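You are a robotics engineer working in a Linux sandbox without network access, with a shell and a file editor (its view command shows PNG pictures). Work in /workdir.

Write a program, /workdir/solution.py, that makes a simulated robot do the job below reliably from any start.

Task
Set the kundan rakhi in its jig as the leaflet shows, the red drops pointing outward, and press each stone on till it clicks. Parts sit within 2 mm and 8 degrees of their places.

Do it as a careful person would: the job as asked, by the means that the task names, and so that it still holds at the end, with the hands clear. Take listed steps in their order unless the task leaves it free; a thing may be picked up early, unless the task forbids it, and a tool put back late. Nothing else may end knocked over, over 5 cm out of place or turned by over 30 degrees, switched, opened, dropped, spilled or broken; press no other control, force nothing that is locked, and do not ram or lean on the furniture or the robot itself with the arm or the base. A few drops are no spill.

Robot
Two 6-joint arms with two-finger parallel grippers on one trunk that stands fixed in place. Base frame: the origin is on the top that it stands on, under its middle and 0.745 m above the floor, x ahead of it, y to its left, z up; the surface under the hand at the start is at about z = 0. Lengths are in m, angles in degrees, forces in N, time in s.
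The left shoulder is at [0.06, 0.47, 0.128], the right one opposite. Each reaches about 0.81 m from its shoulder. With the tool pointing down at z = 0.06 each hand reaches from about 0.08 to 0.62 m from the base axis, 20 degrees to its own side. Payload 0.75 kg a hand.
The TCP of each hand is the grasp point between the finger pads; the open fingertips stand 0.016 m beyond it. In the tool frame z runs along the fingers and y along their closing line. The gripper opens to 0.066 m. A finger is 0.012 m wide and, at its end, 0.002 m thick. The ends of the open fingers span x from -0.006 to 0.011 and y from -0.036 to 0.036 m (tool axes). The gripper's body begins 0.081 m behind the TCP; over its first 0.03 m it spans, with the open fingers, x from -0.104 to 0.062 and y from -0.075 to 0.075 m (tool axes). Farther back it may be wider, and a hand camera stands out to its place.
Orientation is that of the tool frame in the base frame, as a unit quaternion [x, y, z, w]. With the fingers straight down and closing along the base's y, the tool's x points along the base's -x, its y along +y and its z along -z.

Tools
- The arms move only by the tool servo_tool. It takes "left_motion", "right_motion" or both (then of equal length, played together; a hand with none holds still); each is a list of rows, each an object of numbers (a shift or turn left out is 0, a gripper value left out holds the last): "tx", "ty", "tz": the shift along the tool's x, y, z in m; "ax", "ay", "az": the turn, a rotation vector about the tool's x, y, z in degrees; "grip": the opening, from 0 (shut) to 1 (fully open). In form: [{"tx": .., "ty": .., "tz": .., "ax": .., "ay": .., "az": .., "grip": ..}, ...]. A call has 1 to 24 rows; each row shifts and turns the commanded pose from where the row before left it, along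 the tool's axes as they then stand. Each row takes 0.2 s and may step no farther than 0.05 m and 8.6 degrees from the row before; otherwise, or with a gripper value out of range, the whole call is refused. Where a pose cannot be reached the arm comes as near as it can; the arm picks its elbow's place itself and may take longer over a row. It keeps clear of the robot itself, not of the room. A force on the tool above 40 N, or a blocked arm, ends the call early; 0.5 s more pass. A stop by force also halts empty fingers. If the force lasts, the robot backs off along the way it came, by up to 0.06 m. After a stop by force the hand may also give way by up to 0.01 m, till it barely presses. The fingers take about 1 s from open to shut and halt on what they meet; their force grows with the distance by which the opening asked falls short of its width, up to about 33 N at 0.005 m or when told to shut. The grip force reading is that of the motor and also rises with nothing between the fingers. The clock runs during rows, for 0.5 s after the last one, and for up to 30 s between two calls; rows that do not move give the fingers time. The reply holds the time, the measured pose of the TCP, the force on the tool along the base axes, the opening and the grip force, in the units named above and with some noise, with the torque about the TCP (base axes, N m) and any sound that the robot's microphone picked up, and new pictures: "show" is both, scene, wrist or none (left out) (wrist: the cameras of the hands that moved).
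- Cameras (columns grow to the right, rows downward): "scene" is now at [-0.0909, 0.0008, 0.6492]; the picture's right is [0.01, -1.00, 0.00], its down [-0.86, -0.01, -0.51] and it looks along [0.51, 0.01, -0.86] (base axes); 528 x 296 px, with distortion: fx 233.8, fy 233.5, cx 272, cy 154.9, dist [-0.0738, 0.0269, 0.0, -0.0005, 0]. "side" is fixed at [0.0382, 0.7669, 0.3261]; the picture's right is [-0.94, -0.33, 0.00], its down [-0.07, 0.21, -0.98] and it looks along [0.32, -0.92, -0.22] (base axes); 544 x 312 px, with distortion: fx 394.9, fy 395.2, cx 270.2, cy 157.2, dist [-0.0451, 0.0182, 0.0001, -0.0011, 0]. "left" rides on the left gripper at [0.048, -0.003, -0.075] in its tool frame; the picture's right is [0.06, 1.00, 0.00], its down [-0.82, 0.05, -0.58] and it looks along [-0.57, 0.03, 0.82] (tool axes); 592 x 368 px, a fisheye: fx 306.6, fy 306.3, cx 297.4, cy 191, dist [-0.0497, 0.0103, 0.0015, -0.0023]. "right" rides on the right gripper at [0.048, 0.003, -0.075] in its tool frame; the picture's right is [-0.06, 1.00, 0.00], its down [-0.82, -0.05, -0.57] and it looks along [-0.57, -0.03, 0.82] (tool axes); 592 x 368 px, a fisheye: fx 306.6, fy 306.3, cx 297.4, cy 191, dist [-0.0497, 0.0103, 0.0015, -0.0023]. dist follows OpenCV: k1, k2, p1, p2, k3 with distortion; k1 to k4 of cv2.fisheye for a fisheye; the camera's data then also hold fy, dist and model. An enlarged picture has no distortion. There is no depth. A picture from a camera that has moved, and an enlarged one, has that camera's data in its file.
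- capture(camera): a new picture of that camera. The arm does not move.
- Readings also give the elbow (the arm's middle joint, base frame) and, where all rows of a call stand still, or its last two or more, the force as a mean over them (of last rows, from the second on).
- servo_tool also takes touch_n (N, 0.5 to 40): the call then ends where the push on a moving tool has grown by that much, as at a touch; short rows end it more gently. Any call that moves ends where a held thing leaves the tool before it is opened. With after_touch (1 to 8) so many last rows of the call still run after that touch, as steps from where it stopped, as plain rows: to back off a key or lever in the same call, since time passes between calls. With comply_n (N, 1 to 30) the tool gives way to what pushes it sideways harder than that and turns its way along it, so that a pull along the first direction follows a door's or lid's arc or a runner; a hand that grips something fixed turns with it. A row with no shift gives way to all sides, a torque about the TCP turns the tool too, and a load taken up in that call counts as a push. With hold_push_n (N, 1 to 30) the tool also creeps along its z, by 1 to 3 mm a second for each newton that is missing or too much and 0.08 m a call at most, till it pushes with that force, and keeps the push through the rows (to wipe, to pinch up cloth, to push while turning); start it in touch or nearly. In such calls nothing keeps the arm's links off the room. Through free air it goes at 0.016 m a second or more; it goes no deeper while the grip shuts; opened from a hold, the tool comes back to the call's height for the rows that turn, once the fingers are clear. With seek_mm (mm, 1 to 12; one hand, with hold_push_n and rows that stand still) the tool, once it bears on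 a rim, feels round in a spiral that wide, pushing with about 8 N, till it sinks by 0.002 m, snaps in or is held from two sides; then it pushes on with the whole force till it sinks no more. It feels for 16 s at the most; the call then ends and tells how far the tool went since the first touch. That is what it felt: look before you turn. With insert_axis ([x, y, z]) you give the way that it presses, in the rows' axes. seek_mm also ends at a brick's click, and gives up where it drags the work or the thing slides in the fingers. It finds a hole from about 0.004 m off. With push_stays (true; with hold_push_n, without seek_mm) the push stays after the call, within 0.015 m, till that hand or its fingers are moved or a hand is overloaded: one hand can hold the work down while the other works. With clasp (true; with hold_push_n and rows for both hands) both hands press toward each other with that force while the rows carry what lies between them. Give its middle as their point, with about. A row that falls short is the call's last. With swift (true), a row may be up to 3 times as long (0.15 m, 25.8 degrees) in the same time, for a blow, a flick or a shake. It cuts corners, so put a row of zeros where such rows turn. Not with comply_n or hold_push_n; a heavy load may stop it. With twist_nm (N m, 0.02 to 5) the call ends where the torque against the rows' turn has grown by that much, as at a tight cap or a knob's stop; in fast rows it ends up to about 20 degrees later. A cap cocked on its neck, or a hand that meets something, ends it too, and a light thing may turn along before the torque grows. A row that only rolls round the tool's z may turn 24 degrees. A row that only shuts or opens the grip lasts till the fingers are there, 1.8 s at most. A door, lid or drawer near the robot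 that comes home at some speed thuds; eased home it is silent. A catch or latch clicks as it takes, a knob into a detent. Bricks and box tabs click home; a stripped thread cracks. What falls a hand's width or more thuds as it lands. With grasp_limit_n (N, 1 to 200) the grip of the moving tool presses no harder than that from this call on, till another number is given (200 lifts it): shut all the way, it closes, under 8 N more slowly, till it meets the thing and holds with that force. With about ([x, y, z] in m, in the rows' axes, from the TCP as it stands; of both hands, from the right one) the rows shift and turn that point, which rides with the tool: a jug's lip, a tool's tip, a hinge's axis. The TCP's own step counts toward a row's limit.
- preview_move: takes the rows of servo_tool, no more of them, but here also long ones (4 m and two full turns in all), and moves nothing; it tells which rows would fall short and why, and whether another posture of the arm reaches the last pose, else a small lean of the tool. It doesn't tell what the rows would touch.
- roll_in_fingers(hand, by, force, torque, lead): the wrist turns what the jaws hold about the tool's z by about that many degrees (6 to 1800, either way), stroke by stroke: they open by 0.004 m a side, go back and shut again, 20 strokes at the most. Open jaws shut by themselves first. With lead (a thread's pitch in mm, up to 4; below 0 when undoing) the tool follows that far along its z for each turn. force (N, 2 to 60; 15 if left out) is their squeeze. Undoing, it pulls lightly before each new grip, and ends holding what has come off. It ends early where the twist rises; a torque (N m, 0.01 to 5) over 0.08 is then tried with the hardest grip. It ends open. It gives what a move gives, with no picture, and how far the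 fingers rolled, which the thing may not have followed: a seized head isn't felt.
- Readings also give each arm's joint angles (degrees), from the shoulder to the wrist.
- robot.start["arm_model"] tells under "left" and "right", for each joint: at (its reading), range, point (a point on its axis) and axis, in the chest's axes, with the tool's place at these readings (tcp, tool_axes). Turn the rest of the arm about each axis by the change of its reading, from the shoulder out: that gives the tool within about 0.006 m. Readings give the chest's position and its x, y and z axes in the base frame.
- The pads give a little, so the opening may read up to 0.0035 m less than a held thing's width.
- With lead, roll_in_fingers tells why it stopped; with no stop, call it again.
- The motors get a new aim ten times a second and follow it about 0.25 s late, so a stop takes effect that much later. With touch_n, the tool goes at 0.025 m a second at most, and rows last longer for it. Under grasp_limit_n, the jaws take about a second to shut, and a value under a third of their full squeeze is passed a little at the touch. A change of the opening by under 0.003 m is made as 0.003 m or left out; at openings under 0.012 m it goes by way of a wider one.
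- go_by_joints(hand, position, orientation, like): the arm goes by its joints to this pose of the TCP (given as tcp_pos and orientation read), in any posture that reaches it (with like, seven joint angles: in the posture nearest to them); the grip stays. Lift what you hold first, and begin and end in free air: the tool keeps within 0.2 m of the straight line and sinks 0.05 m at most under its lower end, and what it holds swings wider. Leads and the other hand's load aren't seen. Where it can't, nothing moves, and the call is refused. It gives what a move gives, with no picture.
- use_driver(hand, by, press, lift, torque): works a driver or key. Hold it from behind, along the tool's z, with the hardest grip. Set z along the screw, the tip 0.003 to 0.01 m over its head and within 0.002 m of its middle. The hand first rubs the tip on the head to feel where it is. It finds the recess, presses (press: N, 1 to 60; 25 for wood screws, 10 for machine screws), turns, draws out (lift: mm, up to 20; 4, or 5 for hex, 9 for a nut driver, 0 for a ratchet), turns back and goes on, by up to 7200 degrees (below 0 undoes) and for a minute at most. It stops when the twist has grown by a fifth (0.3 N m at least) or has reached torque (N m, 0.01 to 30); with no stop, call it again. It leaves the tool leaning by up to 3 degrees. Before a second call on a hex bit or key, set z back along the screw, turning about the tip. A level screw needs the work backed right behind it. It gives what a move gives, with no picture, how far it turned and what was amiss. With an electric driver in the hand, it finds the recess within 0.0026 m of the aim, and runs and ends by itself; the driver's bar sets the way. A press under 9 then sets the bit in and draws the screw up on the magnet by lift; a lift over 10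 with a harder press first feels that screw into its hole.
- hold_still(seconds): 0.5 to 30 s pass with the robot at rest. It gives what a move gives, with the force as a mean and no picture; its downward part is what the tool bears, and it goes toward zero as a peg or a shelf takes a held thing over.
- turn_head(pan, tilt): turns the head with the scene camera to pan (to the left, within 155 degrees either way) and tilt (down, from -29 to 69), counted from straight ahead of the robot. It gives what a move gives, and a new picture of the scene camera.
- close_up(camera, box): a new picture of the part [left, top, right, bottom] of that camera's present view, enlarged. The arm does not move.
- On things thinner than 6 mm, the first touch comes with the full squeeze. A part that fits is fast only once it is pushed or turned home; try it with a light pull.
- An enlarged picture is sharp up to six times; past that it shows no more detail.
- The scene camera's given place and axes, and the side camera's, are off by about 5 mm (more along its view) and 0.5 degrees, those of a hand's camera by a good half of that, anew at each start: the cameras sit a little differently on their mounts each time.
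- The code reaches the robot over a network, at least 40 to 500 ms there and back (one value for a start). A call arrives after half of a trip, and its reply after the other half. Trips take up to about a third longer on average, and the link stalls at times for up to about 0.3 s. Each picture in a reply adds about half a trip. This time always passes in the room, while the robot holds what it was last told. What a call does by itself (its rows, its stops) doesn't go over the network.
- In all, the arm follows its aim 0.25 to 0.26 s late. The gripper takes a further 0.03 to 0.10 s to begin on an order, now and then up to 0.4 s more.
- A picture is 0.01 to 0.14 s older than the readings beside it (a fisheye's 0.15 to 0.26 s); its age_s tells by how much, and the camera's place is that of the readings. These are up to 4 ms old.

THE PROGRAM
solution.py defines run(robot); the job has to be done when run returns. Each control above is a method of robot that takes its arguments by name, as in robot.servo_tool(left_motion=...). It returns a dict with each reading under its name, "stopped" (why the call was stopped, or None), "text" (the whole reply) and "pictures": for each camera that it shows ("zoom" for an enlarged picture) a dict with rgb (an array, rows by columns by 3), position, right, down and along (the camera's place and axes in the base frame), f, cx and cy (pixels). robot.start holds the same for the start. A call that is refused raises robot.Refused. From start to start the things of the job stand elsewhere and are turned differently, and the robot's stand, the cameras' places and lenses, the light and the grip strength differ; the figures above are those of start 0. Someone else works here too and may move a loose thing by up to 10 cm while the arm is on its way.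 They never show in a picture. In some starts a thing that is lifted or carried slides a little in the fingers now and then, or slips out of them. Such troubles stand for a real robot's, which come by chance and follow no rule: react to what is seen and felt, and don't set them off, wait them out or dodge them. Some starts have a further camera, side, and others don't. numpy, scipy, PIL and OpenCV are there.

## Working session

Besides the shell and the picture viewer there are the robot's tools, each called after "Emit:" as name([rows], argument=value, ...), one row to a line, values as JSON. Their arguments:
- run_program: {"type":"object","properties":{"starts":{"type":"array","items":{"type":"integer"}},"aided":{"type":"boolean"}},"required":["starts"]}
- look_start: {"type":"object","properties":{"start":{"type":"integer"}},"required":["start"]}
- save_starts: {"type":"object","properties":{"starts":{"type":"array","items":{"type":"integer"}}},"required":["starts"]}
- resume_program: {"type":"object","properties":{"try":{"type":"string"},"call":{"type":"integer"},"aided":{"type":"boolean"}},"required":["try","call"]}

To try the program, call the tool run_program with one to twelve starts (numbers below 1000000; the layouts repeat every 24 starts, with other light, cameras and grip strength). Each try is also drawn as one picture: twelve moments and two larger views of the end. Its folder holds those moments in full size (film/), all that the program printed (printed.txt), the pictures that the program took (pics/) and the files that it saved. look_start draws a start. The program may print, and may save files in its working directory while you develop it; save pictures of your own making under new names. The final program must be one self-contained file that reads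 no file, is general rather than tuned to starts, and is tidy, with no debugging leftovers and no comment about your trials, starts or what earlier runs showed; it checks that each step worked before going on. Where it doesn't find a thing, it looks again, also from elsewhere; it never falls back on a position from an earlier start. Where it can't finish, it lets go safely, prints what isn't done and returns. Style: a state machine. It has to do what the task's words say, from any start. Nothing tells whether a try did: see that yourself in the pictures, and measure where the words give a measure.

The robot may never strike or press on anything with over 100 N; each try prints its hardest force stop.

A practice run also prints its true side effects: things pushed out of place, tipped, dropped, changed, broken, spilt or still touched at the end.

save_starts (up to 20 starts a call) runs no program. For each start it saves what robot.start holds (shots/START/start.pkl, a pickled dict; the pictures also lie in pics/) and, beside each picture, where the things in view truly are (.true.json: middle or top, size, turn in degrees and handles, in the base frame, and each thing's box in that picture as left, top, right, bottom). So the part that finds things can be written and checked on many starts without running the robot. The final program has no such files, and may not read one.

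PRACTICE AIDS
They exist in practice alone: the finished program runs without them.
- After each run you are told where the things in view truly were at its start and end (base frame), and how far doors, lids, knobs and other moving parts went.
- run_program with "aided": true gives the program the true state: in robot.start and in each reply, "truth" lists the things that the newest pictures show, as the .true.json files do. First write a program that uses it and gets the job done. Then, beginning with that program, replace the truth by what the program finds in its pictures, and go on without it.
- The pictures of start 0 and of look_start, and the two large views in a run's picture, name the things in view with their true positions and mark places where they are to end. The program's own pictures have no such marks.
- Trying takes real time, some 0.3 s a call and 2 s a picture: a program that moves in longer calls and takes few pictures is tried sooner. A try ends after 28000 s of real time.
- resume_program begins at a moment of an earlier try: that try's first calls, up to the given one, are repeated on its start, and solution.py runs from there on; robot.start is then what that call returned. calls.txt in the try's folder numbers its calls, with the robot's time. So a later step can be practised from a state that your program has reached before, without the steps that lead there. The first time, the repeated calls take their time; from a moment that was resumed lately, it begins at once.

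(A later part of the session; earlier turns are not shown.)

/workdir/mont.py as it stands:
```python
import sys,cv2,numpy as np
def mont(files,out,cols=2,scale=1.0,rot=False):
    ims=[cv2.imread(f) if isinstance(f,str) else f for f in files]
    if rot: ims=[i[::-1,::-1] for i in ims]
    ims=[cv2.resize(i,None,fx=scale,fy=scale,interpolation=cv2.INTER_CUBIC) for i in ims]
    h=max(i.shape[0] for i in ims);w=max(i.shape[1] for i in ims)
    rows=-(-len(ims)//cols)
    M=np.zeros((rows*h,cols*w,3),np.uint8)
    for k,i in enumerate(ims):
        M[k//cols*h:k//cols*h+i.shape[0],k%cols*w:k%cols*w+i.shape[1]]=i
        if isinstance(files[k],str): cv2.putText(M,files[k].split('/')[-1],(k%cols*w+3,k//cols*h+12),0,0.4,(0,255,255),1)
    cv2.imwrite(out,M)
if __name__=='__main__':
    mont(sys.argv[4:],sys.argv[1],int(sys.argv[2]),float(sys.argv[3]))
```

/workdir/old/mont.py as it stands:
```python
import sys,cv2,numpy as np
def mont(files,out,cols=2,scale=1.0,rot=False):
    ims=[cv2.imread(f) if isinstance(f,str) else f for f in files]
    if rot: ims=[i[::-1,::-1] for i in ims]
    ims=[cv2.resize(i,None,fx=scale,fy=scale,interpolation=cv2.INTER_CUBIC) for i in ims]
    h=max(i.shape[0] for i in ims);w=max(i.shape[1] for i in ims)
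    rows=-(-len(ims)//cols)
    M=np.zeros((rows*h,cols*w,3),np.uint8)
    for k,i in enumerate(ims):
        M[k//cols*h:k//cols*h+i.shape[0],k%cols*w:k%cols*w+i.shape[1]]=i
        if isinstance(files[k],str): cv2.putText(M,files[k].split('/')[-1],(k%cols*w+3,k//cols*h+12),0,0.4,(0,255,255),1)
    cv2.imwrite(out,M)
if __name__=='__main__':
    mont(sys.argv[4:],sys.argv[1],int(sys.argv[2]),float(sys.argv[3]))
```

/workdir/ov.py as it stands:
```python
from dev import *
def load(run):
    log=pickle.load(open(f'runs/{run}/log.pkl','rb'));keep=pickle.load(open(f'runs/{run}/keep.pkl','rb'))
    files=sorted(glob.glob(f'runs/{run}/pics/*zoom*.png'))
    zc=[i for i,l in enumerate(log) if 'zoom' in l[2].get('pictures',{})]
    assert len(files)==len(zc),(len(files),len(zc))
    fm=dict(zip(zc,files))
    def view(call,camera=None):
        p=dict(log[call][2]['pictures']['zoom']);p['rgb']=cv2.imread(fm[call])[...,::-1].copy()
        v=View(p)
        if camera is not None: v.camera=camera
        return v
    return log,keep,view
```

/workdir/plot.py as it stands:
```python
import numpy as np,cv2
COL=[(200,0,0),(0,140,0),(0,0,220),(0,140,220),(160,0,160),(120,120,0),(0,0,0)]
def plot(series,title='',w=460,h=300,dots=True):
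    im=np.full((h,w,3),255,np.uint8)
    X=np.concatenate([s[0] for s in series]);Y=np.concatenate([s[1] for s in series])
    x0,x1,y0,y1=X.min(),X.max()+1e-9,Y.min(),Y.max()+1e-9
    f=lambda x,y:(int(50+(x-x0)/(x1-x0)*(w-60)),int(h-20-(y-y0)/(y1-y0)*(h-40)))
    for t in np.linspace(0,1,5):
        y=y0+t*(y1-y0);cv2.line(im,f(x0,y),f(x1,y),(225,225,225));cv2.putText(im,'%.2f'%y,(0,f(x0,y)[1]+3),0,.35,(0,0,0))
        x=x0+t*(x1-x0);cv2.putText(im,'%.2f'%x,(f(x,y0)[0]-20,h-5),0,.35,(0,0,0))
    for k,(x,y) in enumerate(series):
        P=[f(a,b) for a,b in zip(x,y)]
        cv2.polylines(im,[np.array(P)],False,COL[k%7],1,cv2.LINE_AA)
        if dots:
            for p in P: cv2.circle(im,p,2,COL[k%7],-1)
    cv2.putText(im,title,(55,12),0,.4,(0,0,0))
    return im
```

```bash
cd /workdir && sed -n 420,460p src/g_job.py; cat src/c_vision.py; cat src/e_survey.py; cat rec.py; cat an17.py
```

```text
            self.let_go()
            self.part[2, 3] = min(self.part[2, 3], self.backing[2, 3])
        if self.placed:
            return self.inspect
        return self.survey if self.part is None else self.locate

    def finish(self):
        """Lets go of what is still held and takes the hands clear."""
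        if self.is_holding() and not self.arm.clicked and self.setbacks <= MOST_SETBACKS:
            return self.put_down
        if self.held is not None:
            self.let_go()
        for arm in self.arms:
            park(arm)
        return None


def raised(tool):
    """A tool's pose, lifted till the fingertips pass over everything."""
    lowest = carry(tool, FINGERTIP + [[0, 35, 0], [0, -35, 0]])[:, 2].min()
    return shift(z=max(FELT_HEIGHT + TRAVEL_HEIGHT - lowest, 0)) @ tool


def park(arm):
    place = shift(*arm.chain.shoulder + [270, 0, 130]) @ DOWN
    if np.linalg.norm(arm.tool[:3, 3] - place[:3, 3]) > 30:
        arm.go(shift(z=max(130 - arm.tool[2, 3], 0)) @ arm.tool, place)


def jig_among(patches):
    jig = min(patches, key=lambda patch: patch.doubt(JIG_WIDTH, "red"), default=None)
    return jig if jig and jig.doubt(JIG_WIDTH, "red") < 5 else None


def run(robot):
    robot = Rec(robot)  #D
    try: Job(robot).run()  #D
    finally: robot.save()  #D
    return  #D
    Job(robot).run()


# -------------------------------------------------------------------- vision

class View:
    """An enlarged picture with the pose of its camera."""

    def __init__(self, picture):
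        self.focal = picture["f"]
        self.centre = np.array([picture["cx"], picture["cy"]])
        self.size = np.array(picture["rgb"].shape[1::-1])
        self.camera = camera_pose(picture)
        self.colour = cv2.GaussianBlur(picture["rgb"].astype(np.float32), (0, 0), 1.0)
        red, green, blue = np.log(self.colour + 10).transpose(2, 0, 1)
        self.glare = np.clip((self.colour.min(2) - 150) / 90, 0, 1)
        self.tone = np.dstack([green - blue, red - green, (red + green + blue) / 3, green - blue + 0.85 * self.glare])

    def project(self, points):
        """Pixels of points in the base frame."""
        seen = carry(inverse(self.camera), points)
        return seen[..., :2] / np.maximum(seen[..., 2:], 5) * self.focal + self.centre

    def on_level(self, pixel, height):
        """The point at a given height that a pixel shows."""
        ray = self.camera[:3, :3] @ np.r_[(pixel - self.centre) / self.focal, 1]
        return self.camera[:3, 3] + ray * (height - self.camera[2, 3]) / ray[2]

    def pixels_per_mm(self, point):
        return self.focal / carry(inverse(self.camera), point)[2]

    @cached_property
    def slopes(self):
        """Gradients of the tones at half size, by tone and direction."""
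        small = cv2.pyrDown(self.tone)
        return np.array([[cv2.Sobel(small[..., k], -1, dx, 1 - dx, scale=1 / 8) for dx in (1, 0)]
                         for k in range(4)])

    def ignore(self, solid):
        """Keeps searches off a solid."""
        hull = cv2.convexHull(np.round(self.project(solid.corners) / 2).astype(np.int32))
        mask = cv2.fillConvexPoly(np.zeros(self.slopes.shape[2:], np.uint8), hull, 1)
        self.slopes[..., cv2.dilate(mask, np.ones((7, 7))) > 0] = 0

    def gem_of(self, stone):
        """The colour of the gem of a stone at a pose."""
        pixels = self.project(carry(stone, np.c_[circle(2.8), np.full(32, 7)]))
        x, y = np.clip(np.round(pixels), 0, self.size - 1).astype(int).T
        tone = np.median(self.tone[y, x, :2], 0)
        return min(("white", "red", "green"), key=lambda gem: np.linalg.norm(tone - TONES[gem][:2]))


def camera_pose(picture):
    axes = np.array([picture["right"], picture["down"], picture["along"]]).T
    return pose(Rotation.from_matrix(axes).as_matrix(), np.array(picture["position"]) * 1000)


def box_around(lens, camera, point, radius):
    """The part of a camera's picture that holds what lies within a radius of a point."""
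    seen = carry(inverse(camera), point)
    angle = np.arctan2(np.hypot(*seen[:2]), seen[2])
    spot = angle if lens.get("model") == "fisheye" else np.tan(min(angle, 1.1))
    spot *= 1 + np.dot(lens.get("dist", [0, 0])[:2], spot ** np.array([2, 4]))
    middle = [lens["cx"], lens["cy"]] + lens["f"] * spot * seen[:2] / np.hypot(*seen[:2])
    size = np.array(lens["rgb"].shape[1::-1])
    half = int(np.clip(lens["f"] * np.arctan2(radius, np.linalg.norm(seen)), 40, size.min() / 2))
    middle = np.clip(np.round(middle), half, size - half).astype(int)
    return np.r_[middle - half, middle + half].tolist()


@dataclass
class Outline:
    """Points on the visible outline of solids, with the change of tone expected across each."""
    points: np.ndarray
    pixels: np.ndarray
    normals: np.ndarray
    channels: np.ndarray
    contrasts: np.ndarray


def outline_of(view, solids, ground="mat", spacing=4.0):
    solids = sorted(solids, key=lambda s: s.corners[:, 2].max())
    corners = np.vstack([s.corners for s in solids])
    pixels = view.project(corners)
    labels = np.zeros(view.size[::-1], np.int32)
    felt_heights = np.full(view.size[::-1], -1000, np.float32)
    samples, first = [np.zeros((0, 6))], 0
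    for label, solid in enumerate(solids, 1):
        own = pixels[first:first + len(solid.corners)]
        if (own.max(0) > 0).all() and (own.min(0) < view.size).all():
            hull = first + cv2.convexHull(own.astype(np.float32), returnPoints=False)[:, 0]
            polygon = np.round(pixels[hull] * 16).astype(np.int32)
            cv2.fillConvexPoly(labels, polygon, label, cv2.LINE_8, 4)
            if solid.surface == "felt":
                cv2.fillConvexPoly(felt_heights, polygon, solid.corners[:, 2].min(), cv2.LINE_8, 4)
            if solid.traced:
                after = np.roll(hull, -1)
                sides = pixels[after] - pixels[hull]
                lengths = np.hypot(*sides.T)
                ends = np.r_[0, np.cumsum(lengths)]
                count = max(6, int(ends[-1] / spacing))
                along = (np.arange(count) + 0.5) * ends[-1] / count
                side = np.searchsorted(ends, along) - 1
                share = (along - ends[side]) / lengths[side]
                normals = sides[side, ::-1] * [1, -1] / lengths[side, None]
                samples.append(np.c_[np.full(count, label), hull[side], after[side], share, normals])
        first += len(solid.corners)
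    samples = np.vstack(samples)
    label, start, end = samples[:, :3].astype(int).T
    points = corners[start] + (corners[end] - corners[start]) * samples[:, 3:4]
    normals, at = samples[:, 4:], view.project(points)

    def across(image, distance):
        x, y = np.clip(np.round(at + normals * distance), 0, view.size - 1).astype(int).T
        return image[y, x]

    tones = np.array([TONES[ground]] + [TONES[s.surface] for s in solids])
    beyond = across(labels, 2)
    change = tones[beyond] - tones[label]
    channels = np.where(abs(change[:, 0]) >= 0.3, 0, np.where(abs(change[:, 1]) >= 0.6, 1, 2))
    contrasts = change[np.arange(len(change)), channels]
    keep = ((at > 6) & (at < view.size - 7)).all(1) & (abs(contrasts) > 0.2)
    keep &= (across(labels, -2) == label) & (beyond < label) & (across(felt_heights, 0) < points[:, 2] + 1.5)
    for distance, labelled in ((-3.5, label), (3.5, beyond)):
        keep &= (tones[across(labels, distance)] == tones[labelled]).all(1)

    # Gold that glares is as white as a crystal: it tells no edge against one, and counts as gold against the rest.
    by_white = (tones[[label, beyond]] == TONES["white"]).all(2).any(0)
    keep &= ~by_white | (channels > 0) | (across(view.glare, 2.5) == 0)
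    channels[(channels == 0) & ~by_white] = 3
    return Outline(points[keep], at[keep], normals[keep], channels[keep], contrasts[keep])


def profiles(image, pixels, normals, steps):
    """The image along each normal."""
    tangents = normals[:, ::-1] * [1, -1]
    total = 0
    for aside in (-1, 1):
        at = ((pixels + aside * tangents)[:, None] + normals[:, None] * steps[:, None]).astype(np.float32)
        total = total + cv2.remap(image, at[..., 0], at[..., 1], cv2.INTER_LINEAR,
                                  borderMode=cv2.BORDER_REPLICATE)
    return total / 2


def peak_of(slope, weight):
    """Place and height of the best peak in each row, counted from the row's middle."""
    rows = np.arange(len(slope))
    inner = slope[:, 1:-1]
    merit = np.where((inner >= slope[:, :-2]) & (inner > slope[:, 2:]), weight, 0)
    best = merit.argmax(1) + 1
    before, top, after = slope[rows, best - 1], slope[rows, best], slope[rows, best + 1]
    nudge = np.clip(0.5 * (before - after) / np.minimum(before - 2 * top + after, -1e-9), -0.5, 0.5)
    return best + nudge - (slope.shape[1] - 1) / 2, np.where(merit.max(1) > 0, top, 0)


def edges_near(view, outline, reach):
    """How far each edge lies from the outline, in pixels, and how clear it is."""
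    rows = np.arange(len(outline.pixels))
    steps = np.arange(-reach - 2.0, reach + 3)
    tone = profiles(view.tone, outline.pixels, outline.normals, steps)[rows, :, outline.channels]
    slope = (tone[:, 2:] - tone[:, :-2]) / 2 / outline.contrasts[:, None]
    nearness = np.exp(-0.5 * (steps[2:-2] / reach) ** 2)
    gaps, strength = peak_of(slope, np.minimum(slope[:, 1:-1], 0.25) * nearness)

    # Tones shift an edge toward its darker side; the colours themselves place it truly.
    colour = profiles(view.colour, outline.pixels + outline.normals * gaps[:, None],
                      outline.normals, np.arange(-4.0, 5))
    inside, outside = colour[:, 0], colour[:, -1]
    outer = outside / np.maximum(np.linalg.norm(outside, axis=1, keepdims=True), 1e-6)
    own = inside - outer * (inside * outer).sum(1, keepdims=True)
    by_brightness = (outline.channels == 2) | (outline.channels == 3) & (inside.min(1) > 170)
    own = np.where(by_brightness[:, None], inside - outside, own)
    amount = np.einsum("nsc,nc->ns", colour, own)
    slope = amount[:, :-2] - amount[:, 2:]
    nudge, height = peak_of(slope, slope[:, 1:-1])
    clear = np.where((strength > 0.05) & (height > 0), np.minimum(strength / 0.15, 1), 0)
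    return gaps + np.where(clear > 0, nudge, 0), clear


def best_shift(view, outline, reach):
    """The shift in pixels, up to reach, that lays the outline best on edges, and its merit."""
    half = int(reach / 2) + 1
    if len(outline.pixels) < 12:
        return np.zeros(2), 0.0
    slopes = np.pad(view.slopes, [(0, 0), (0, 0), (half, half), (half, half)])
    chosen = np.arange(0, len(outline.pixels), max(1, len(outline.pixels) // 150))
    merit = 0
    for k in chosen:
        x, y = np.round(outline.pixels[k] / 2).astype(int)
        window = slopes[outline.channels[k], :, y:y + 2 * half + 1, x:x + 2 * half + 1]
        normal = (outline.normals[k] / outline.contrasts[k]).astype(np.float32)
        merit = merit + np.clip(window[0] * normal[0] + window[1] * normal[1], -0.1, 0.2)
    _, best, _, at = cv2.minMaxLoc(merit)
    return 2.0 * (np.array(at) - half), best / len(chosen) / 0.2


@dataclass
class Fit:
    pose: np.ndarray
    information: np.ndarray
    support: float
    edges: int


EDGE_NOISE = 1.5


def fit_shape(view, shape, guess, covariance, around=(), ground="mat", start=None, reaches=(8, 5, 3, 3)):
    """The pose at which a shape's outline lies on the picture's edges, given a guess and its covariance."""
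    place = guess if start is None else start
    prior = np.linalg.inv(covariance)
    for reach in reaches:
        outline = outline_of(view, moved(shape, place) + untraced(around), ground)
        if len(outline.pixels) < 12:
            return Fit(place, np.zeros((6, 6)), 0.0, 0)
        gaps, clear = edges_near(view, outline, reach)
        goals = outline.pixels + outline.normals * gaps[:, None]
        points = carry(inverse(place), outline.points)
        for round_ in range(4):
            relative = inverse(view.camera) @ place
            seen = carry(relative, points)
            flat = seen[:, :2] / seen[:, 2:]
            misses = ((flat * view.focal + view.centre - goals) * outline.normals).sum(1)
            pull = np.c_[outline.normals, -(flat * outline.normals).sum(1)] * view.focal / seen[:, 2:]
            pull = pull @ relative[:3, :3]
            jacobian = np.c_[pull, np.cross(points, pull)]
            scale = max(1.0, reach / (2 + round_))
            weights = clear / (1 + (misses / scale) ** 2) ** 2 / EDGE_NOISE ** 2
            information = jacobian.T @ (jacobian * weights[:, None])
            gradient = jacobian.T @ (weights * misses) + prior @ vector_of(inverse(guess) @ place)
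            place = place @ motion(-np.linalg.solve(information + prior, gradient))
    on_edge = (clear > 0) & (abs(misses) < 1.5)
    return Fit(place, information, on_edge.mean(), on_edge.sum())


def find_shape(view, shape, guess, covariance, reach, headings=(0,), rises=(0,), around=(), ground="mat"):
    """As fit_shape, after a search within reach (mm) of the guess over given turns and heights."""
    middle = guess[:3, 3]
    trials = []
    for angle, rise in product(headings, rises):
        trial = shift(*view.on_level(view.project(middle), middle[2] + rise) - middle) @ guess @ turn(z=angle)
        outline = outline_of(view, moved(shape, trial) + untraced(around), ground)
        step, merit = best_shift(view, outline, reach * view.pixels_per_mm(middle))
        found = view.on_level(view.project(middle) + step, trial[2, 3])
        trials.append((merit, pose(trial[:3, :3], found)))
    start = max(trials, key=lambda trial: trial[0])[1]
    return fit_shape(view, shape, guess, covariance, around, ground, start)


# --------------------------------------------------------------------- survey

# The share of a thing's patch that its telling surface takes at the least.
SHARES = {"wood": 1.0, "gold": 0.45, "white": 0.15, "red": 0.15, "green": 0.15}


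@dataclass
class Patch:
    """Something that stands out from its ground, as seen from straight above."""
    middle: np.ndarray
    width: float
    shares: dict
    ground: str

    def doubt(self, width, surface):
        """How unlike it is to a thing of a given width and surface that lies on the mat."""
        colour = 3 * max(1 - self.shares[surface] / SHARES[surface], 0)
        foreign = 3 * min(max(self.shares[gem] / SHARES[gem] for gem in {"red", "green"} - {surface}), 1)
        size = (self.width - width - 3) / (1.5 + 0.04 * width)
        return colour ** 2 + foreign ** 2 + size ** 2 + 6 * (self.ground != "mat")


def chart_of(views, middle, reach, step):
    """A level around a point: its points, and their tones against those of the mat."""
    across = np.arange(-reach, reach, step)
    points = np.dstack([*np.meshgrid(across, across), np.zeros((len(across),) * 2)]) + middle
    tones, margins = np.zeros(points.shape, np.float32), np.zeros(points.shape[:2])
    for view in views:
        pixels = view.project(points).astype(np.float32)
        margin = np.minimum(pixels, view.size - 1 - pixels).min(2)
        better = margin > margins
        tones[better] = cv2.remap(view.tone, pixels, None, cv2.INTER_LINEAR)[better, :3]
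        margins[better] = margin[better]
    seen = tones[margins > 0]
    tones -= np.median(seen[seen[:, 2] < np.percentile(seen[:, 2], 20)], 0)
    tones[margins <= 0] = TONES["table"]
    return points, tones


def patches_on(views, middle, reach, step):
    """What stands out within reach of a point, taken to lie at that point's height."""
    def worked(image, operation, diameter):
        return cv2.morphologyEx(image, operation, cv2.getStructuringElement(cv2.MORPH_ELLIPSE, (diameter,) * 2))

    points, tones = chart_of(views, middle, reach, step)
    light = tones[..., 2].copy()
    tones[..., 2] -= worked(worked(light, cv2.MORPH_CLOSE, 15 // step), cv2.MORPH_OPEN, 75 // step)
    marked = np.uint8((np.hypot(tones[..., 0], tones[..., 1]) > 0.27) | (tones[..., 2] > 0.5))
    marked = worked(marked, cv2.MORPH_CLOSE, 3)
    _, holes, sizes, _ = cv2.connectedComponentsWithStats(1 - marked, connectivity=4)
    marked[sizes[holes, cv2.CC_STAT_AREA] < (40 / step) ** 2] = 1
    count, labels = cv2.connectedComponents(worked(marked, cv2.MORPH_OPEN, 9))
    depth = cv2.distanceTransform(marked, cv2.DIST_L2, 5)
    surfaces = np.array([TONES[surface] / np.linalg.norm(TONES[surface]) for surface in SHARES])
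    patches = []
    for own in (labels == label for label in range(1, count)):
        width = (2 * depth[own].max() - 1) * step
        if np.ptp(points[own], axis=0).max() < 1.6 * width + 25:
            amounts = tones[own] @ surfaces.T
            shares = np.bincount(amounts.argmax(1), amounts.max(1) > 0.4, len(SHARES)) / own.sum()
            beside = (worked(np.uint8(own), cv2.MORPH_DILATE, 21 // step) > 0) & ~own
            patches.append(Patch(points[own].mean(0), width, dict(zip(SHARES, shares)),
                                 "table" if np.percentile(light[beside], 75) > 0.55 else "mat"))
    return patches


import pickle, os, sys, types
np.set_printoptions(precision=2, suppress=True, linewidth=200)
RESUME = None
class _P(pickle.Pickler):
    def persistent_id(s, o):
        if isinstance(o, Rec): return 'robot'
        if isinstance(o, type) and globals().get(o.__name__) is o and o.__name__ in ('Arm', 'Chain', 'Patch', 'Solid', 'Kind', 'Calibration'): return o.__name__
class Rec:
    def __init__(s, robot):
        s._r = robot; s.start = robot.start; s.Refused = robot.Refused; s.note = None; s.base = 0
        if RESUME: s.start = pickle.load(open(f'/workdir/runs/{RESUME[0]}/log.pkl', 'rb'))[0][2]; s.base = RESUME[1]
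        s.log = [('start', {}, s.start, None)]; s.out = open('notes.txt', 'w'); s.now = robot.start.get('t', 0); s.keep = []; s.states = []
    def __getattr__(s, n):
        f = getattr(s._r, n)
        def g(**kw):
            r = f(**kw); d = dict(r)
            d['pictures'] = {c: {k: v for k, v in p.items() if k != 'rgb'} for c, p in r.get('pictures', {}).items()}
            s.log.append((n, kw, d, s.note)); s.now = r.get('t', s.now); return r
        return g
    def say(s, *a):
        print('[%d %.0fs]' % (s.base + len(s.log) - 1, s.now), *a, file=s.out, flush=True)
    def mark(s, job, state):
        import io
        s.say(state.__name__, job.step, job.kind.name if job.step < 13 else '')
        lens = [a.__dict__.pop('lens') for a in job.arms]
        b = io.BytesIO(); _P(b).dump(job.__dict__); s.states.append((s.base + len(s.log) - 1, state.__name__, b.getvalue()))
        for a, l in zip(job.arms, lens): a.lens = l
    def resume(s, job):
        import io
        if not RESUME: return None
        st = [x for x in pickle.load(open(f'/workdir/runs/{RESUME[0]}/states.pkl', 'rb')) if x[0] == RESUME[1]]
        st = [x for x in st if x[1] == RESUME[2]] or st
        u = type('U', (pickle.Unpickler,), dict(persistent_load=lambda _, n: s if n == 'robot' else globals()[n]))
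        fresh = job.arms
        job.__dict__.update(u(io.BytesIO(st[0][2])).load())
        for a, f in zip(job.arms, fresh): a.__dict__ = {**f.__dict__, **a.__dict__}
        return getattr(job, RESUME[2])
    def sighted(s, job, view, guess, fit):
        f = sys._getframe(2); names = []
        while f.f_code.co_name != 'run': names.append(f.f_code.co_name); f = f.f_back
        tag = '/'.join(n.replace('sight_', '') for n in names[::-1] if n != 'sight_part')
        s.say('  ', tag, deg(vector_of(inverse(guess) @ fit.pose)), round(fit.support, 2), fit.edges)
        a = job.arm
        s.keep.append(dict(tag=tag, call=len(s.log) - 1, side=a.side, camera=view.camera, tool=a.tool, width=a.width, guess=guess, pose=fit.pose, support=fit.support, edges=fit.edges, kind=job.kind.name, backing=job.backing, step=job.step, held=job.held))
    def save(s):
        pickle.dump(s.log, open('log.pkl', 'wb')); pickle.dump(s.keep, open('keep.pkl', 'wb')); pickle.dump(s.states, open('states.pkl', 'wb'))
def deg(v): return np.r_[v[:3], np.degrees(v[3:])]
from dev import *
log=pickle.load(open(f'runs/{sys.argv[1]}/log.pkl','rb'));side=sys.argv[2];a,b=int(sys.argv[3]),int(sys.argv[4])
class R: start=log[0][2]
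A=Arm(R,side);C=A.tool;Cl=C;ql=A.joints;qcl=ql
for k,(n,kw,r,note) in enumerate(log):
    if side+'_motion' not in kw: continue
    q0=A.joints;T0=A.tool;A.take(r)
    for row in kw[side+'_motion']: C=C@motion([row.get(x,0)*1e3 for x in('tx','ty','tz')]+[row.get(x,0)*DEGREE for x in('ax','ay','az')])
    qc=A.chain.solve(C,A.joints)
    u=np.r_[(C[:3,3]-A.chain.shoulder)[:2],0];u/=np.linalg.norm(u);M=np.array([u,np.cross([0,0,1],u),[0,0,1]])
    I=[1,2,4]
    if a<=k<b: print(k,len(kw[side+'_motion']),'dp',M@(A.tool-T0)[:3,3],'q',np.degrees(A.joints)[I],'dq',np.degrees(A.joints-q0)[I],'lead',np.degrees(wrapped(qc-A.joints,2*np.pi))[I],'F',M@r[side+'_wrist_force'])
    Cl=C
```

```bash
cd /workdir && ls runs | tail -20; ls runs/025_start1 runs/025_start1/pics | head -60; cat v3.py
```

```text
016_start0
017_start0
018_start0
018_start13
018_start3
018_start8
019_start0
020_start0
020_start8
021_start0
022_start0
023_start0
023_start13
023_start4
023_start8
024_start1
024_start13
024_start4
024_start8
025_start1
runs/025_start1:
calls.txt
film
film.png
pics
printed.txt
solution.py

runs/025_start1/pics:
535_zoom.json
535_zoom.png
536_right.json
536_right.png
537_right.json
537_right.png
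539_right.json
539_right.png
540_right.json
540_right.png
541_right.json
541_right.png
542_right.json
542_right.png
543_right.json
543_right.png
544_right.json
544_right.png
545_right.json
545_right.png
546_right.json
546_right.png
547_right.json
547_right.png
548_right.json
548_right.png
549_right.json
549_right.png
550_right.json
550_right.png
551_right.json
551_right.png
from ov import *
import sys
run=sys.argv[1];a,b=int(sys.argv[2]),int(sys.argv[3]);tag=sys.argv[4] if len(sys.argv)>4 else 'backing'
log,keep,view=load(run);ims=[];seen=set()
for k in keep:
    if tag not in k['tag'] or not a<=k['call']<=b or k['call'] in seen: continue
    seen.add(k['call'])
    v=view(k['call']);im=np.clip(255*(v.colour/255)**.75,0,255).astype(np.uint8)[...,::-1]
    im=cv2.resize(im,(330,330),interpolation=cv2.INTER_AREA)
    cv2.putText(im,f"{k['call']} s{k['step']} {k['tag'][:7]} {k['support']:.2f}",(3,15),0,.5,(255,255,255),2);ims.append(im)
mont(ims,'pics/v3.png',4)
```

```bash
cd /workdir && cat runs/025_start1/solution.py | head -60; cat runs/025_start1/printed.txt | head -60; tail -30 runs/025_start1/calls.txt | cut -c1-200; cat dev.py ov.py
```

```text
import pickle
def run(robot):
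    log=pickle.load(open('/workdir/runs/024_start1/log.pkl','rb'))
    for k in range(487,502):
        n,kw,r,_=log[k]
        q=getattr(robot,n)(**kw,show='wrist')
        print(k,q['right_tcp_pos'],r['right_tcp_pos'],q['right_wrist_force'],q.get('heard'))
487 [0.2904, -0.0146, 0.0517] [0.2905, -0.0147, 0.0517] [0.5, 2.7, 4.9] None
488 [0.2907, -0.0146, 0.0512] [0.2909, -0.0145, 0.051] [1.6, 2.2, 5.8] None
489 [0.291, -0.0142, 0.0508] [0.2912, -0.0141, 0.0507] [3.7, 6.4, 12.1] None
490 [0.291, -0.0143, 0.0499] [0.2912, -0.014, 0.0499] [4.3, 7.8, 11.8] None
491 [0.2904, -0.0153, 0.0492] [0.2911, -0.0141, 0.0497] [3.1, 5.3, 11.7] None
492 [0.2901, -0.0151, 0.0476] [0.2904, -0.0156, 0.0474] [3.4, 7.1, 12.4] None
493 [0.2901, -0.0152, 0.0475] [0.2903, -0.0156, 0.0474] [-2.3, 0.5, 7.7] None
494 [0.2901, -0.0151, 0.0475] [0.2903, -0.0156, 0.0473] [1.0, 1.3, 9.6] None
495 [0.2901, -0.0151, 0.0473] [0.2903, -0.0155, 0.0471] [1.0, 1.3, 13.4] None
496 [0.2901, -0.0152, 0.0471] [0.2903, -0.0155, 0.0469] [3.9, 7.9, 19.2] None
497 [0.2899, -0.0155, 0.0469] [0.29, -0.0154, 0.0459] [-1.6, -0.5, 19.7] None
498 [0.2899, -0.0156, 0.0464] [0.29, -0.0156, 0.0462] [0.0, 0.5, 1.0] snap
499 [0.2897, -0.0159, 0.0464] [0.2899, -0.0159, 0.0462] [-2.8, -4.7, -0.4] None
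500 [0.2902, -0.0159, 0.0666] [0.291, -0.0162, 0.0668] [-0.3, 0.6, -5.8] None
501 [0.2906, -0.0156, 0.0689] [0.2906, -0.016, 0.0672] [3.1, 5.9, -3.0] None
472 620.0 s close_up
473 622.0 s servo_tool
474 623.3 s servo_tool
475 627.4 s servo_tool
476 627.6 s close_up
477 628.0 s close_up
478 630.1 s servo_tool
479 631.0 s servo_tool
480 631.9 s servo_tool
481 632.7 s servo_tool
482 633.6 s servo_tool
483 635.5 s servo_tool
484 636.4 s servo_tool
485 637.3 s servo_tool
486 637.5 s close_up
487 638.5 s servo_tool
488 639.4 s servo_tool
489 640.5 s servo_tool
490 641.5 s servo_tool
491 642.6 s servo_tool
492 643.6 s servo_tool
493 644.8 s servo_tool
494 646.0 s servo_tool
495 647.1 s servo_tool
496 648.3 s servo_tool
497 649.5 s servo_tool
498 650.6 s servo_tool
499 652.4 s servo_tool
500 653.8 s servo_tool
501 655.8 s servo_tool
import sys,glob,json,pickle,time,os
import numpy as np,cv2
from mont import mont
from plot import plot
np.set_printoptions(precision=2,suppress=True,linewidth=200)
for _f in sorted(glob.glob('/workdir/src/[a-z]_*.py')): exec(compile(open(_f).read(),_f,'exec'))
def draw(view,solids,ground='mat',z=1.0,reach=3):
    o=outline_of(view,solids,ground)
    im=cv2.resize(np.clip(255*(view.colour/255)**.75,0,255).astype(np.uint8)[...,::-1],None,fx=z,fy=z,interpolation=cv2.INTER_CUBIC)
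    if len(o.pixels)==0: return im
    d,w=edges_near(view,o,reach)
    for k,u in enumerate(o.pixels):
        col=(0,255,0) if (w[k]>0 and abs(d[k])<1.5) else (255,80,0)
        cv2.circle(im,tuple(np.round(((u+.5)*z-.5)*4).astype(int)),4,col,-1,cv2.LINE_AA,2)
    return im
def deg(v): return np.r_[v[:3],np.degrees(v[3:])]
from dev import *
def load(run):
    log=pickle.load(open(f'runs/{run}/log.pkl','rb'));keep=pickle.load(open(f'runs/{run}/keep.pkl','rb'))
    files=sorted(glob.glob(f'runs/{run}/pics/*zoom*.png'))
    zc=[i for i,l in enumerate(log) if 'zoom' in l[2].get('pictures',{})]
    assert len(files)==len(zc),(len(files),len(zc))
    fm=dict(zip(zc,files))
    def view(call,camera=None):
        p=dict(log[call][2]['pictures']['zoom']);p['rgb']=cv2.imread(fm[call])[...,::-1].copy()
        v=View(p)
        if camera is not None: v.camera=camera
        return v
    return log,keep,view
```

```bash
cd /workdir && grep -E "plan|hover|lowered|push|creep|heard|SEATED|SETBACK|sunk|LEANT" runs/024_start1/notes.txt | cut -c1-160 | head -220
```

```text
[8 8s]   plan left 2.0 0.1 [381.27 142.64  20.  ] tilt 0
[36 75s]   plan left 0.0 0.1 [379.85 143.85  20.02] tilt 0
[46 88s]    width -1.4 sunk 0.6
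[57 100s]    hover [-0.12  0.46  5.71 -0.32 -0.29 -0.28]
[57 100s]      creep [-0.38  0.23  4.22] -0.9
[58 101s]      creep [-0.27  0.22  4.25] 1.5
[59 102s]      creep [ 0.75 -0.66  4.2 ] 2.2
[60 103s]      creep [ 1.72 -1.34  3.76] 3.4
[61 104s]      creep [ 0.57  0.15 -0.54] 2.0
[61 104s]    lowered [ 0.51 -0.29  0.97 -0.69 -0.2  -0.09] 2.0
[66 109s]    SEATED [0.36 0.01]
[66 109s]   plan left 0.0 1.4 [300.03 219.08  20.26] tilt 0
[75 122s]    width -1.2 sunk -0.1
[85 134s]    hover [ 0.39 -0.59  6.17 -1.2   0.05 -0.09]
[85 134s]      creep [ 0.72 -0.15  4.67] 1.1
[86 135s]      creep [-0.84  0.39  2.88] 1.6
[87 136s]      creep [-0.08 -0.36  2.94] 1.4
[88 137s]      creep [-0.35 -0.05  1.03] 1.9
[89 138s]      creep [-0.35 -0.05  1.03] 1.6
[90 138s]      creep [-0.27 -0.42  1.02] 1.6
[91 139s]      creep [-0.07 -0.42  0.52] 3.4
[91 139s]    lowered [-0.35 -0.24  2.02 -1.52  0.14 -0.02] 3.4
[96 144s]    SEATED [0.47 0.15]
[96 144s]   plan left 0.0 2.4 [380.96 218.88  20.33] tilt 0
[105 157s]    width -1.4 sunk 0.6
[113 166s]    hover [-0.43 -0.11  5.34 -0.11  0.1   0.13]
[113 166s]      creep [-0.36  0.21  3.84] 0.4
[114 167s]      creep [-0.36  0.5   2.47] 0.3
[115 168s]      creep [-0.22  0.2   2.36] 0.6
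[116 169s]      creep [-0.22  0.19  2.76] -1.8
[117 170s]      creep [-0.02  0.19  3.35] 1.0
[118 171s]      creep [ 0.29 -0.68  3.33] 2.5
[119 172s]      creep [ 0.55 -1.32  2.6 ] 2.9
[120 172s]      creep [ 0.05 -0.61  0.1 ] 4.3
[120 172s]    lowered [ 0.46 -0.4   1.6  -0.22 -0.45  0.23] 4.3
[125 178s]    SEATED [0.29 0.11]
[125 178s]   plan left 0.0 1.6 [312.54 146.47  19.99] tilt 0
[136 192s]    width -0.8 sunk 0.8
[144 201s]    hover [-0.44  0.55  8.52 -0.01 -0.5   0.04]
[144 201s]      creep [-0.66  0.05  7.02] 0.2
[145 202s]      creep [-0.34 -0.39  6.8 ] -0.1
[146 203s]      creep [-0.77  0.43  4.42] 1.0
[147 204s]      creep [-0.41 -0.01  4.18] -0.2
[148 205s]      creep [-0.22 -0.54  3.98] 1.6
[149 206s]      creep [ 0.02 -0.95  3.97] 2.0
[150 207s]      creep [ 0.13 -0.28  1.25] 2.5
[151 208s]      creep [ 0.13 -0.17  0.75] 0.8
[152 208s]      creep [ 0.03 -0.07  0.15] 2.5
[152 208s]    lowered [-0.03 -0.06  1.65 -0.57 -0.39  0.13] 2.5
[157 213s]    SEATED [0.32 0.04]
[157 213s]   plan right 2.0 0.7 [ 361.39 -176.1    20.  ] tilt 0
[186 284s]   plan right 0.0 0.7 [ 360.14 -179.31   18.44] tilt 0
[195 295s]    width -1.2 sunk -0.0
[217 318s]    hover [ 0.23  0.27  6.33 -1.66 -2.61 -0.68]
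[217 318s]      creep [0.24 0.27 5.33] 0.4
[218 320s]      creep [ 0.51 -1.15  3.23] -0.6
[219 320s]      creep [ 0.85 -0.58  3.2 ] -0.2
[220 321s]      creep [ 0.55 -0.39  2.  ] -0.2
[221 322s]      creep [0.76 0.06 1.87] 0.6
[222 323s]      creep [0.76 0.07 1.77] 0.7
[223 324s]      creep [0.85 0.06 1.37] 2.7
[224 325s]      creep [0.86 0.31 1.14] 3.2
[225 326s]      creep [0.88 0.4  1.19] 4.8
[225 326s]    lowered [ 0.88  0.41  2.19 -1.02 -2.96 -0.77] 4.8
[226 327s]      push 1 [-0.07 -0.39 -0.3 ] 4.5
[227 328s]   heard snap
[227 328s]      push 4 [-0.35 -0.47 -1.45] 6.0
[233 334s]    SEATED [0.14 0.12]
[233 334s]   plan right 0.6 0.0 [ 404.86 -180.2    18.25] tilt 4
[248 352s]    width -1.2 sunk 2.7
[260 366s]    width -1.2 sunk 0.3
[271 379s]    hover [ 0.21  0.01  5.02 -0.49  0.91 -0.47]
[271 379s]      creep [0.14 0.15 4.02] -0.4
[272 380s]      creep [-0.25 -0.26  2.06] 0.8
[273 381s]      creep [-0.06 -0.27  0.76] -0.5
[273 381s]    lowered [-0.23 -0.14  1.76 -0.58  1.03 -0.49] -0.5
[274 382s]      push 1 [-0.29 -0.58 -0.47] 2.2
[275 383s]   heard snap
[275 383s]      push 4 [-0.38 -0.46 -1.87] 6.9
[281 389s]    SEATED [0.06 0.38]
[281 389s]   plan right 0.2 0.4 [ 318.23 -220.87   18.27] tilt 0
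[292 403s]    width -1.2 sunk 1.7
[300 412s]    width -1.2 sunk 0.5
[317 431s]    hover [ 1.12 -0.21  5.69 -0.09 -0.25 -0.56]
[317 431s]      creep [ 0.63 -0.97  4.69] 0.4
[318 432s]      creep [ 0.06 -0.29  4.49] 0.9
[319 433s]      creep [-0.23  0.44  3.68] 1.1
[320 434s]      creep [-0.19  0.47  2.88] 1.0
[321 435s]      creep [-0.33 -0.05 -0.21] 3.2
[321 435s]    lowered [-0.19 -0.26  0.79  0.19 -0.12 -0.55] 3.2
[322 436s]   heard snap
[322 436s]      push 1 [ 0.2   0.01 -1.1 ] 6.1
[328 441s]    SEATED [0.06 0.09]
[328 441s]   plan right 0.1 0.4 [ 404.67 -100.12   18.31] tilt 0
[336 453s]    width -1.2 sunk -0.2
[350 470s]    hover [ 0.86  0.09  5.91 -0.03  0.54  1.  ]
[350 470s]      creep [-0.65  0.55  4.92] -1.3
[351 472s]      creep [0.37 0.14 3.11] -0.6
[352 473s]      creep [ 0.85 -0.37  2.11] -0.2
[353 474s]      creep [1.09 0.25 1.12] 0.8
[354 474s]      creep [1.09 0.25 0.62] 0.4
[354 474s]    lowered [-0.58 -0.95  1.62 -0.3   0.71  0.85] 0.4
[355 475s]      push 1 [-0.02 -0.35 -1.53] 4.5
[356 476s]   heard snap
[356 476s]      push 4 [-0.23 -0.09 -2.41] 9.0
[362 482s]    SEATED [0.04 2.41]
[362 482s]   plan right 0.6 0.0 [ 361.99 -140.42   18.32] tilt 0
[372 495s]    width -1.2 sunk 1.1
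[384 511s]    hover [-0.21 -0.06  5.92 -0.04 -0.51  0.12]
[384 511s]      creep [0.12 0.19 4.92] 0.1
[385 513s]      creep [-0.09  0.14  3.4 ] 0.4
[386 514s]      creep [-0.11 -0.38  1.6 ] 0.5
[387 514s]      creep [ 0.03 -0.16  1.5 ] 0.8
[388 515s]      creep [0.27 0.16 1.5 ] 1.7
[389 516s]      creep [ 0.15 -0.05  0.3 ] 4.1
[389 516s]    lowered [-0.07  0.14  1.3   0.09 -0.32  0.11] 4.1
[390 517s]   heard snap
[390 517s]      push 1 [ 0.06  0.23 -1.2 ] 8.6
[396 523s]    SEATED [0.14 0.54]
[396 523s]   plan right 0.3 0.4 [ 316.36 -180.51   18.43] tilt 4
[406 536s]    width -1.4 sunk 0.1
[417 554s]    hover [-0.22 -0.29  6.29  0.33  0.26  0.25]
[417 554s]      creep [ 0.29 -0.21  5.29] 0.2
[418 555s]      creep [ 0.2  -0.66  3.5 ] -1.0
[419 556s]      creep [ 0.31 -0.39  2.09] -0.8
[420 557s]      creep [ 0.3  -0.49  1.99] -1.5
[421 558s]      creep [ 0.69 -0.05  1.67] 0.6
[422 558s]      creep [ 0.27 -0.37  0.28] -0.7
[422 558s]    lowered [-0.37 -0.28  1.28 -0.   -0.03  0.  ] -0.7
[423 560s]      push 1 [-0.1 -0.  -0.5] 6.6
[424 561s]   heard snap
[424 561s]      push 4 [ 0.    0.07 -1.61] 12.1
[430 566s]    SEATED [0.12 2.67]
[430 566s]   plan right 1.0 0.7 [ 360.49 -220.56   18.43] tilt 8
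[444 588s]    width -1.2 sunk 0.1
[451 597s]    hover [ 0.28  0.38  6.5  -0.37  0.28  0.13]
[451 597s]      creep [-0.03  0.47  5.5 ] -1.4
[452 598s]      creep [ 0.3  -0.47  3.48] -0.1
[453 599s]      creep [ 0.4  -0.37  3.47] -0.9
[454 600s]      creep [0.66 0.4  3.86] -1.2
[455 601s]      creep [ 0.4  -0.32  0.57] 0.5
[455 601s]    lowered [ 0.09 -0.5   1.57 -0.49 -0.03  0.02] 0.5
[456 602s]      push 1 [-0.1  -0.12 -0.66] 8.6
[457 603s]      push 4 [-0.06 -0.35 -0.83] 10.3
[458 604s]   heard snap
[458 604s]      push 7 [-0.27 -0.4  -1.59] 13.0
[464 610s]    SEATED [0.05 1.2 ]
[464 610s]   plan right 0.0 0.7 [316.64 -99.89  18.32] tilt 0
[473 622s]    width -1.2 sunk 0.7
[486 637s]    hover [ 0.18 -0.07  6.44  0.1   0.21  0.75]
[486 637s]      creep [0.19 0.04 5.44] 3.1
[487 639s]      creep [0.68 0.29 4.67] 4.4
[488 640s]      creep [1.04 0.54 3.94] 7.0
[489 640s]      creep [1.34 1.02 3.6 ] 12.2
[490 641s]      creep [1.37 1.18 2.79] 12.0
[491 642s]      creep [1.29 1.11 2.58] 13.3
[492 643s]      creep [ 0.54 -0.32  0.25] 11.2
[492 643s]    lowered [ 0.2  -0.59  1.26  0.34 -0.73  0.62] 11.2
[493 644s]      push 1 [ 0.04 -0.06  0.07] 7.9
[494 645s]      push 4 [ 0.08 -0.08 -0.01] 9.9
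[495 646s]      push 7 [ 0.08  0.02 -0.21] 13.9
[496 648s]      push 10 [ 0.08  0.02 -0.41] 18.0
[497 649s]   heard snap
[497 649s]      push 13 [-0.28  0.11 -1.42] 18.2
[503 654s]    SEATED [0.18 0.11]
[503 654s]   plan right 0.1 1.6 [ 403.88 -139.03   17.72] tilt 0
[521 679s]    width -1.2 sunk 0.5
[541 702s]    hover [ 0.86  0.09  6.8   0.43 -0.53 -0.18]
[541 702s]      creep [0.85 0.02 5.8 ] 2.6
[542 703s]      creep [0.53 0.15 4.47] 2.1
[543 704s]      creep [1.01 1.02 4.54] 2.8
[544 705s]      creep [-0.02 -0.67  0.58] 2.5
[544 705s]    lowered [ 0.02 -0.67  1.58  0.42 -0.52 -0.22] 2.5
[545 706s]      push 1 [-0.12 -0.19 -0.59] 6.4
[546 707s]      push 4 [-0.02 -0.07 -0.79] 9.6
[547 708s]      push 7 [-0.02 -0.07 -0.88] 12.6
[548 709s]   heard snap
[548 709s]      push 10 [ 0.03  0.64 -1.98] 17.6
[554 715s]    SEATED [0.15 0.71]
```

```bash
cd /workdir && python3 -c "
import cv2,glob,numpy as np
from mont import mont
fs=sorted(glob.glob('runs/025_start1/pics/*right.png'))
ims=[]
for f in fs[:8]:
    im=cv2.imread(f)
    print(im.shape)
    c=im[110:290,200:400]
    c=cv2.resize(c,None,fx=2.2,fy=2.2,interpolation=cv2.INTER_CUBIC)
    cv2.putText(c,f[-13:-10],(3,15),0,.5,(255,255,255),2)
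    ims.append(c)
mont(ims,'pics/v3.png',4)
"; python3 an17.py 024_start1 right 480 500
```

```text
(368, 592, 3)
(368, 592, 3)
(368, 592, 3)
(368, 592, 3)
(368, 592, 3)
(368, 592, 3)
(368, 592, 3)
(368, 592, 3)
480 1 dp [-1.42 -1.84 -2.7 ] q [34.09 73.46 70.92] dq [ 0.09  0.37 -0.16] lead [-0.01  0.41 -0.23] F [ 3.54 -0.57  3.7 ]
481 1 dp [-0.22  0.22 -1.  ] q [34.18 73.5  70.9 ] dq [ 0.09  0.03 -0.02] lead [ 0.02  0.3  -0.26] F [-3.13  1.11  2.9 ]
482 1 dp [-0.09  0.18 -1.9 ] q [34.36 73.56 70.76] dq [ 0.18  0.06 -0.13] lead [-0.04  0.04 -0.05] F [-5.9   0.16  1.1 ]
483 6 dp [ 3.22  0.06 10.3 ] q [33.99 72.16 71.99] dq [-0.37 -1.4   1.23] lead [-0.1   0.68 -0.19] F [ 2.01 -0.44  2.6 ]
484 1 dp [-0.8  -0.18 -3.3 ] q [33.95 72.89 71.19] dq [-0.04  0.73 -0.8 ] lead [-0.14  0.86 -0.23] F [2.77 0.72 3.6 ]
485 1 dp [-1.39 -0.14 -4.7 ] q [34.05 73.67 70.44] dq [ 0.09  0.78 -0.76] lead [-0.24  0.75 -0.14] F [2.28 0.14 3.1 ]
487 1 dp [ 0.31  0.05 -0.5 ] q [34.07 73.74 70.24] dq [ 0.02  0.07 -0.2 ] lead [-0.14  0.88 -0.25] F [ 2.37 -0.26  4.4 ]
488 1 dp [ 0.36 -0.27 -0.7 ] q [34.08 73.85 69.96] dq [ 0.02  0.12 -0.28] lead [-0.1   1.05 -0.32] F [ 2.95 -0.53  7.  ]
489 1 dp [ 0.49 -0.09 -0.3 ] q [34.03 74.02 69.6 ] dq [-0.06  0.17 -0.36] lead [-0.04  1.26 -0.34] F [ 6.8  -0.62 12.2 ]
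490 1 dp [ 0.09  0.04 -0.8 ] q [33.95 74.33 69.15] dq [-0.08  0.31 -0.45] lead [-0.02  1.46 -0.34] F [ 7.69 -1.52 12.  ]
491 1 dp [-0.13  0.04 -0.2 ] q [33.86 74.52 68.93] dq [-0.09  0.2  -0.22] lead [-0.01  1.78 -0.56] F [ 8.59 -1.08 13.3 ]
492 1 dp [-1.65 -0.04 -2.3 ] q [33.51 75.6  67.95] dq [-0.34  1.08 -0.99] lead [0.25 1.18 0.03] F [ 5.72 -0.28 11.2 ]
493 2 dp [-0.05  0.09 -0.  ] q [33.58 75.48 68.11] dq [ 0.06 -0.13  0.16] lead [ 0.03  0.79 -0.09] F [0.31 0.05 7.9 ]
494 2 dp [ 0.  -0.  -0.1] q [33.61 75.44 68.15] dq [ 0.03 -0.04  0.04] lead [ 0.43  1.1  -0.11] F [ 1.83 -0.08  9.9 ]
495 2 dp [ 0.09  0.05 -0.2 ] q [33.64 75.43 68.13] dq [ 0.03 -0.01 -0.02] lead [ 0.83  1.39 -0.08] F [ 2.55  0.05 13.9 ]
496 2 dp [ 0.  -0.  -0.2] q [33.65 75.44 68.11] dq [ 0.02  0.01 -0.02] lead [ 1.24  1.65 -0.05] F [ 3.48  1.09 18.  ]
497 2 dp [-0.05  0.31 -1.  ] q [33.76 75.45 68.07] dq [ 0.11  0.01 -0.04] lead [1.56 1.91 0.  ] F [-4.02 -0.46 18.2 ]
498 2 dp [-0.18 -0.09  0.3 ] q [33.75 75.4  68.19] dq [-0.01 -0.05  0.12] lead [-0.63  0.58 -0.17] F [-4.96  0.07  0.9 ]
499 4 dp [-0.31 -0.05 -0.  ] q [33.74 75.42 68.26] dq [-0.01  0.02  0.07] lead [-0.62  0.56 -0.24] F [-5.55 -0.11 -0.9 ]
```

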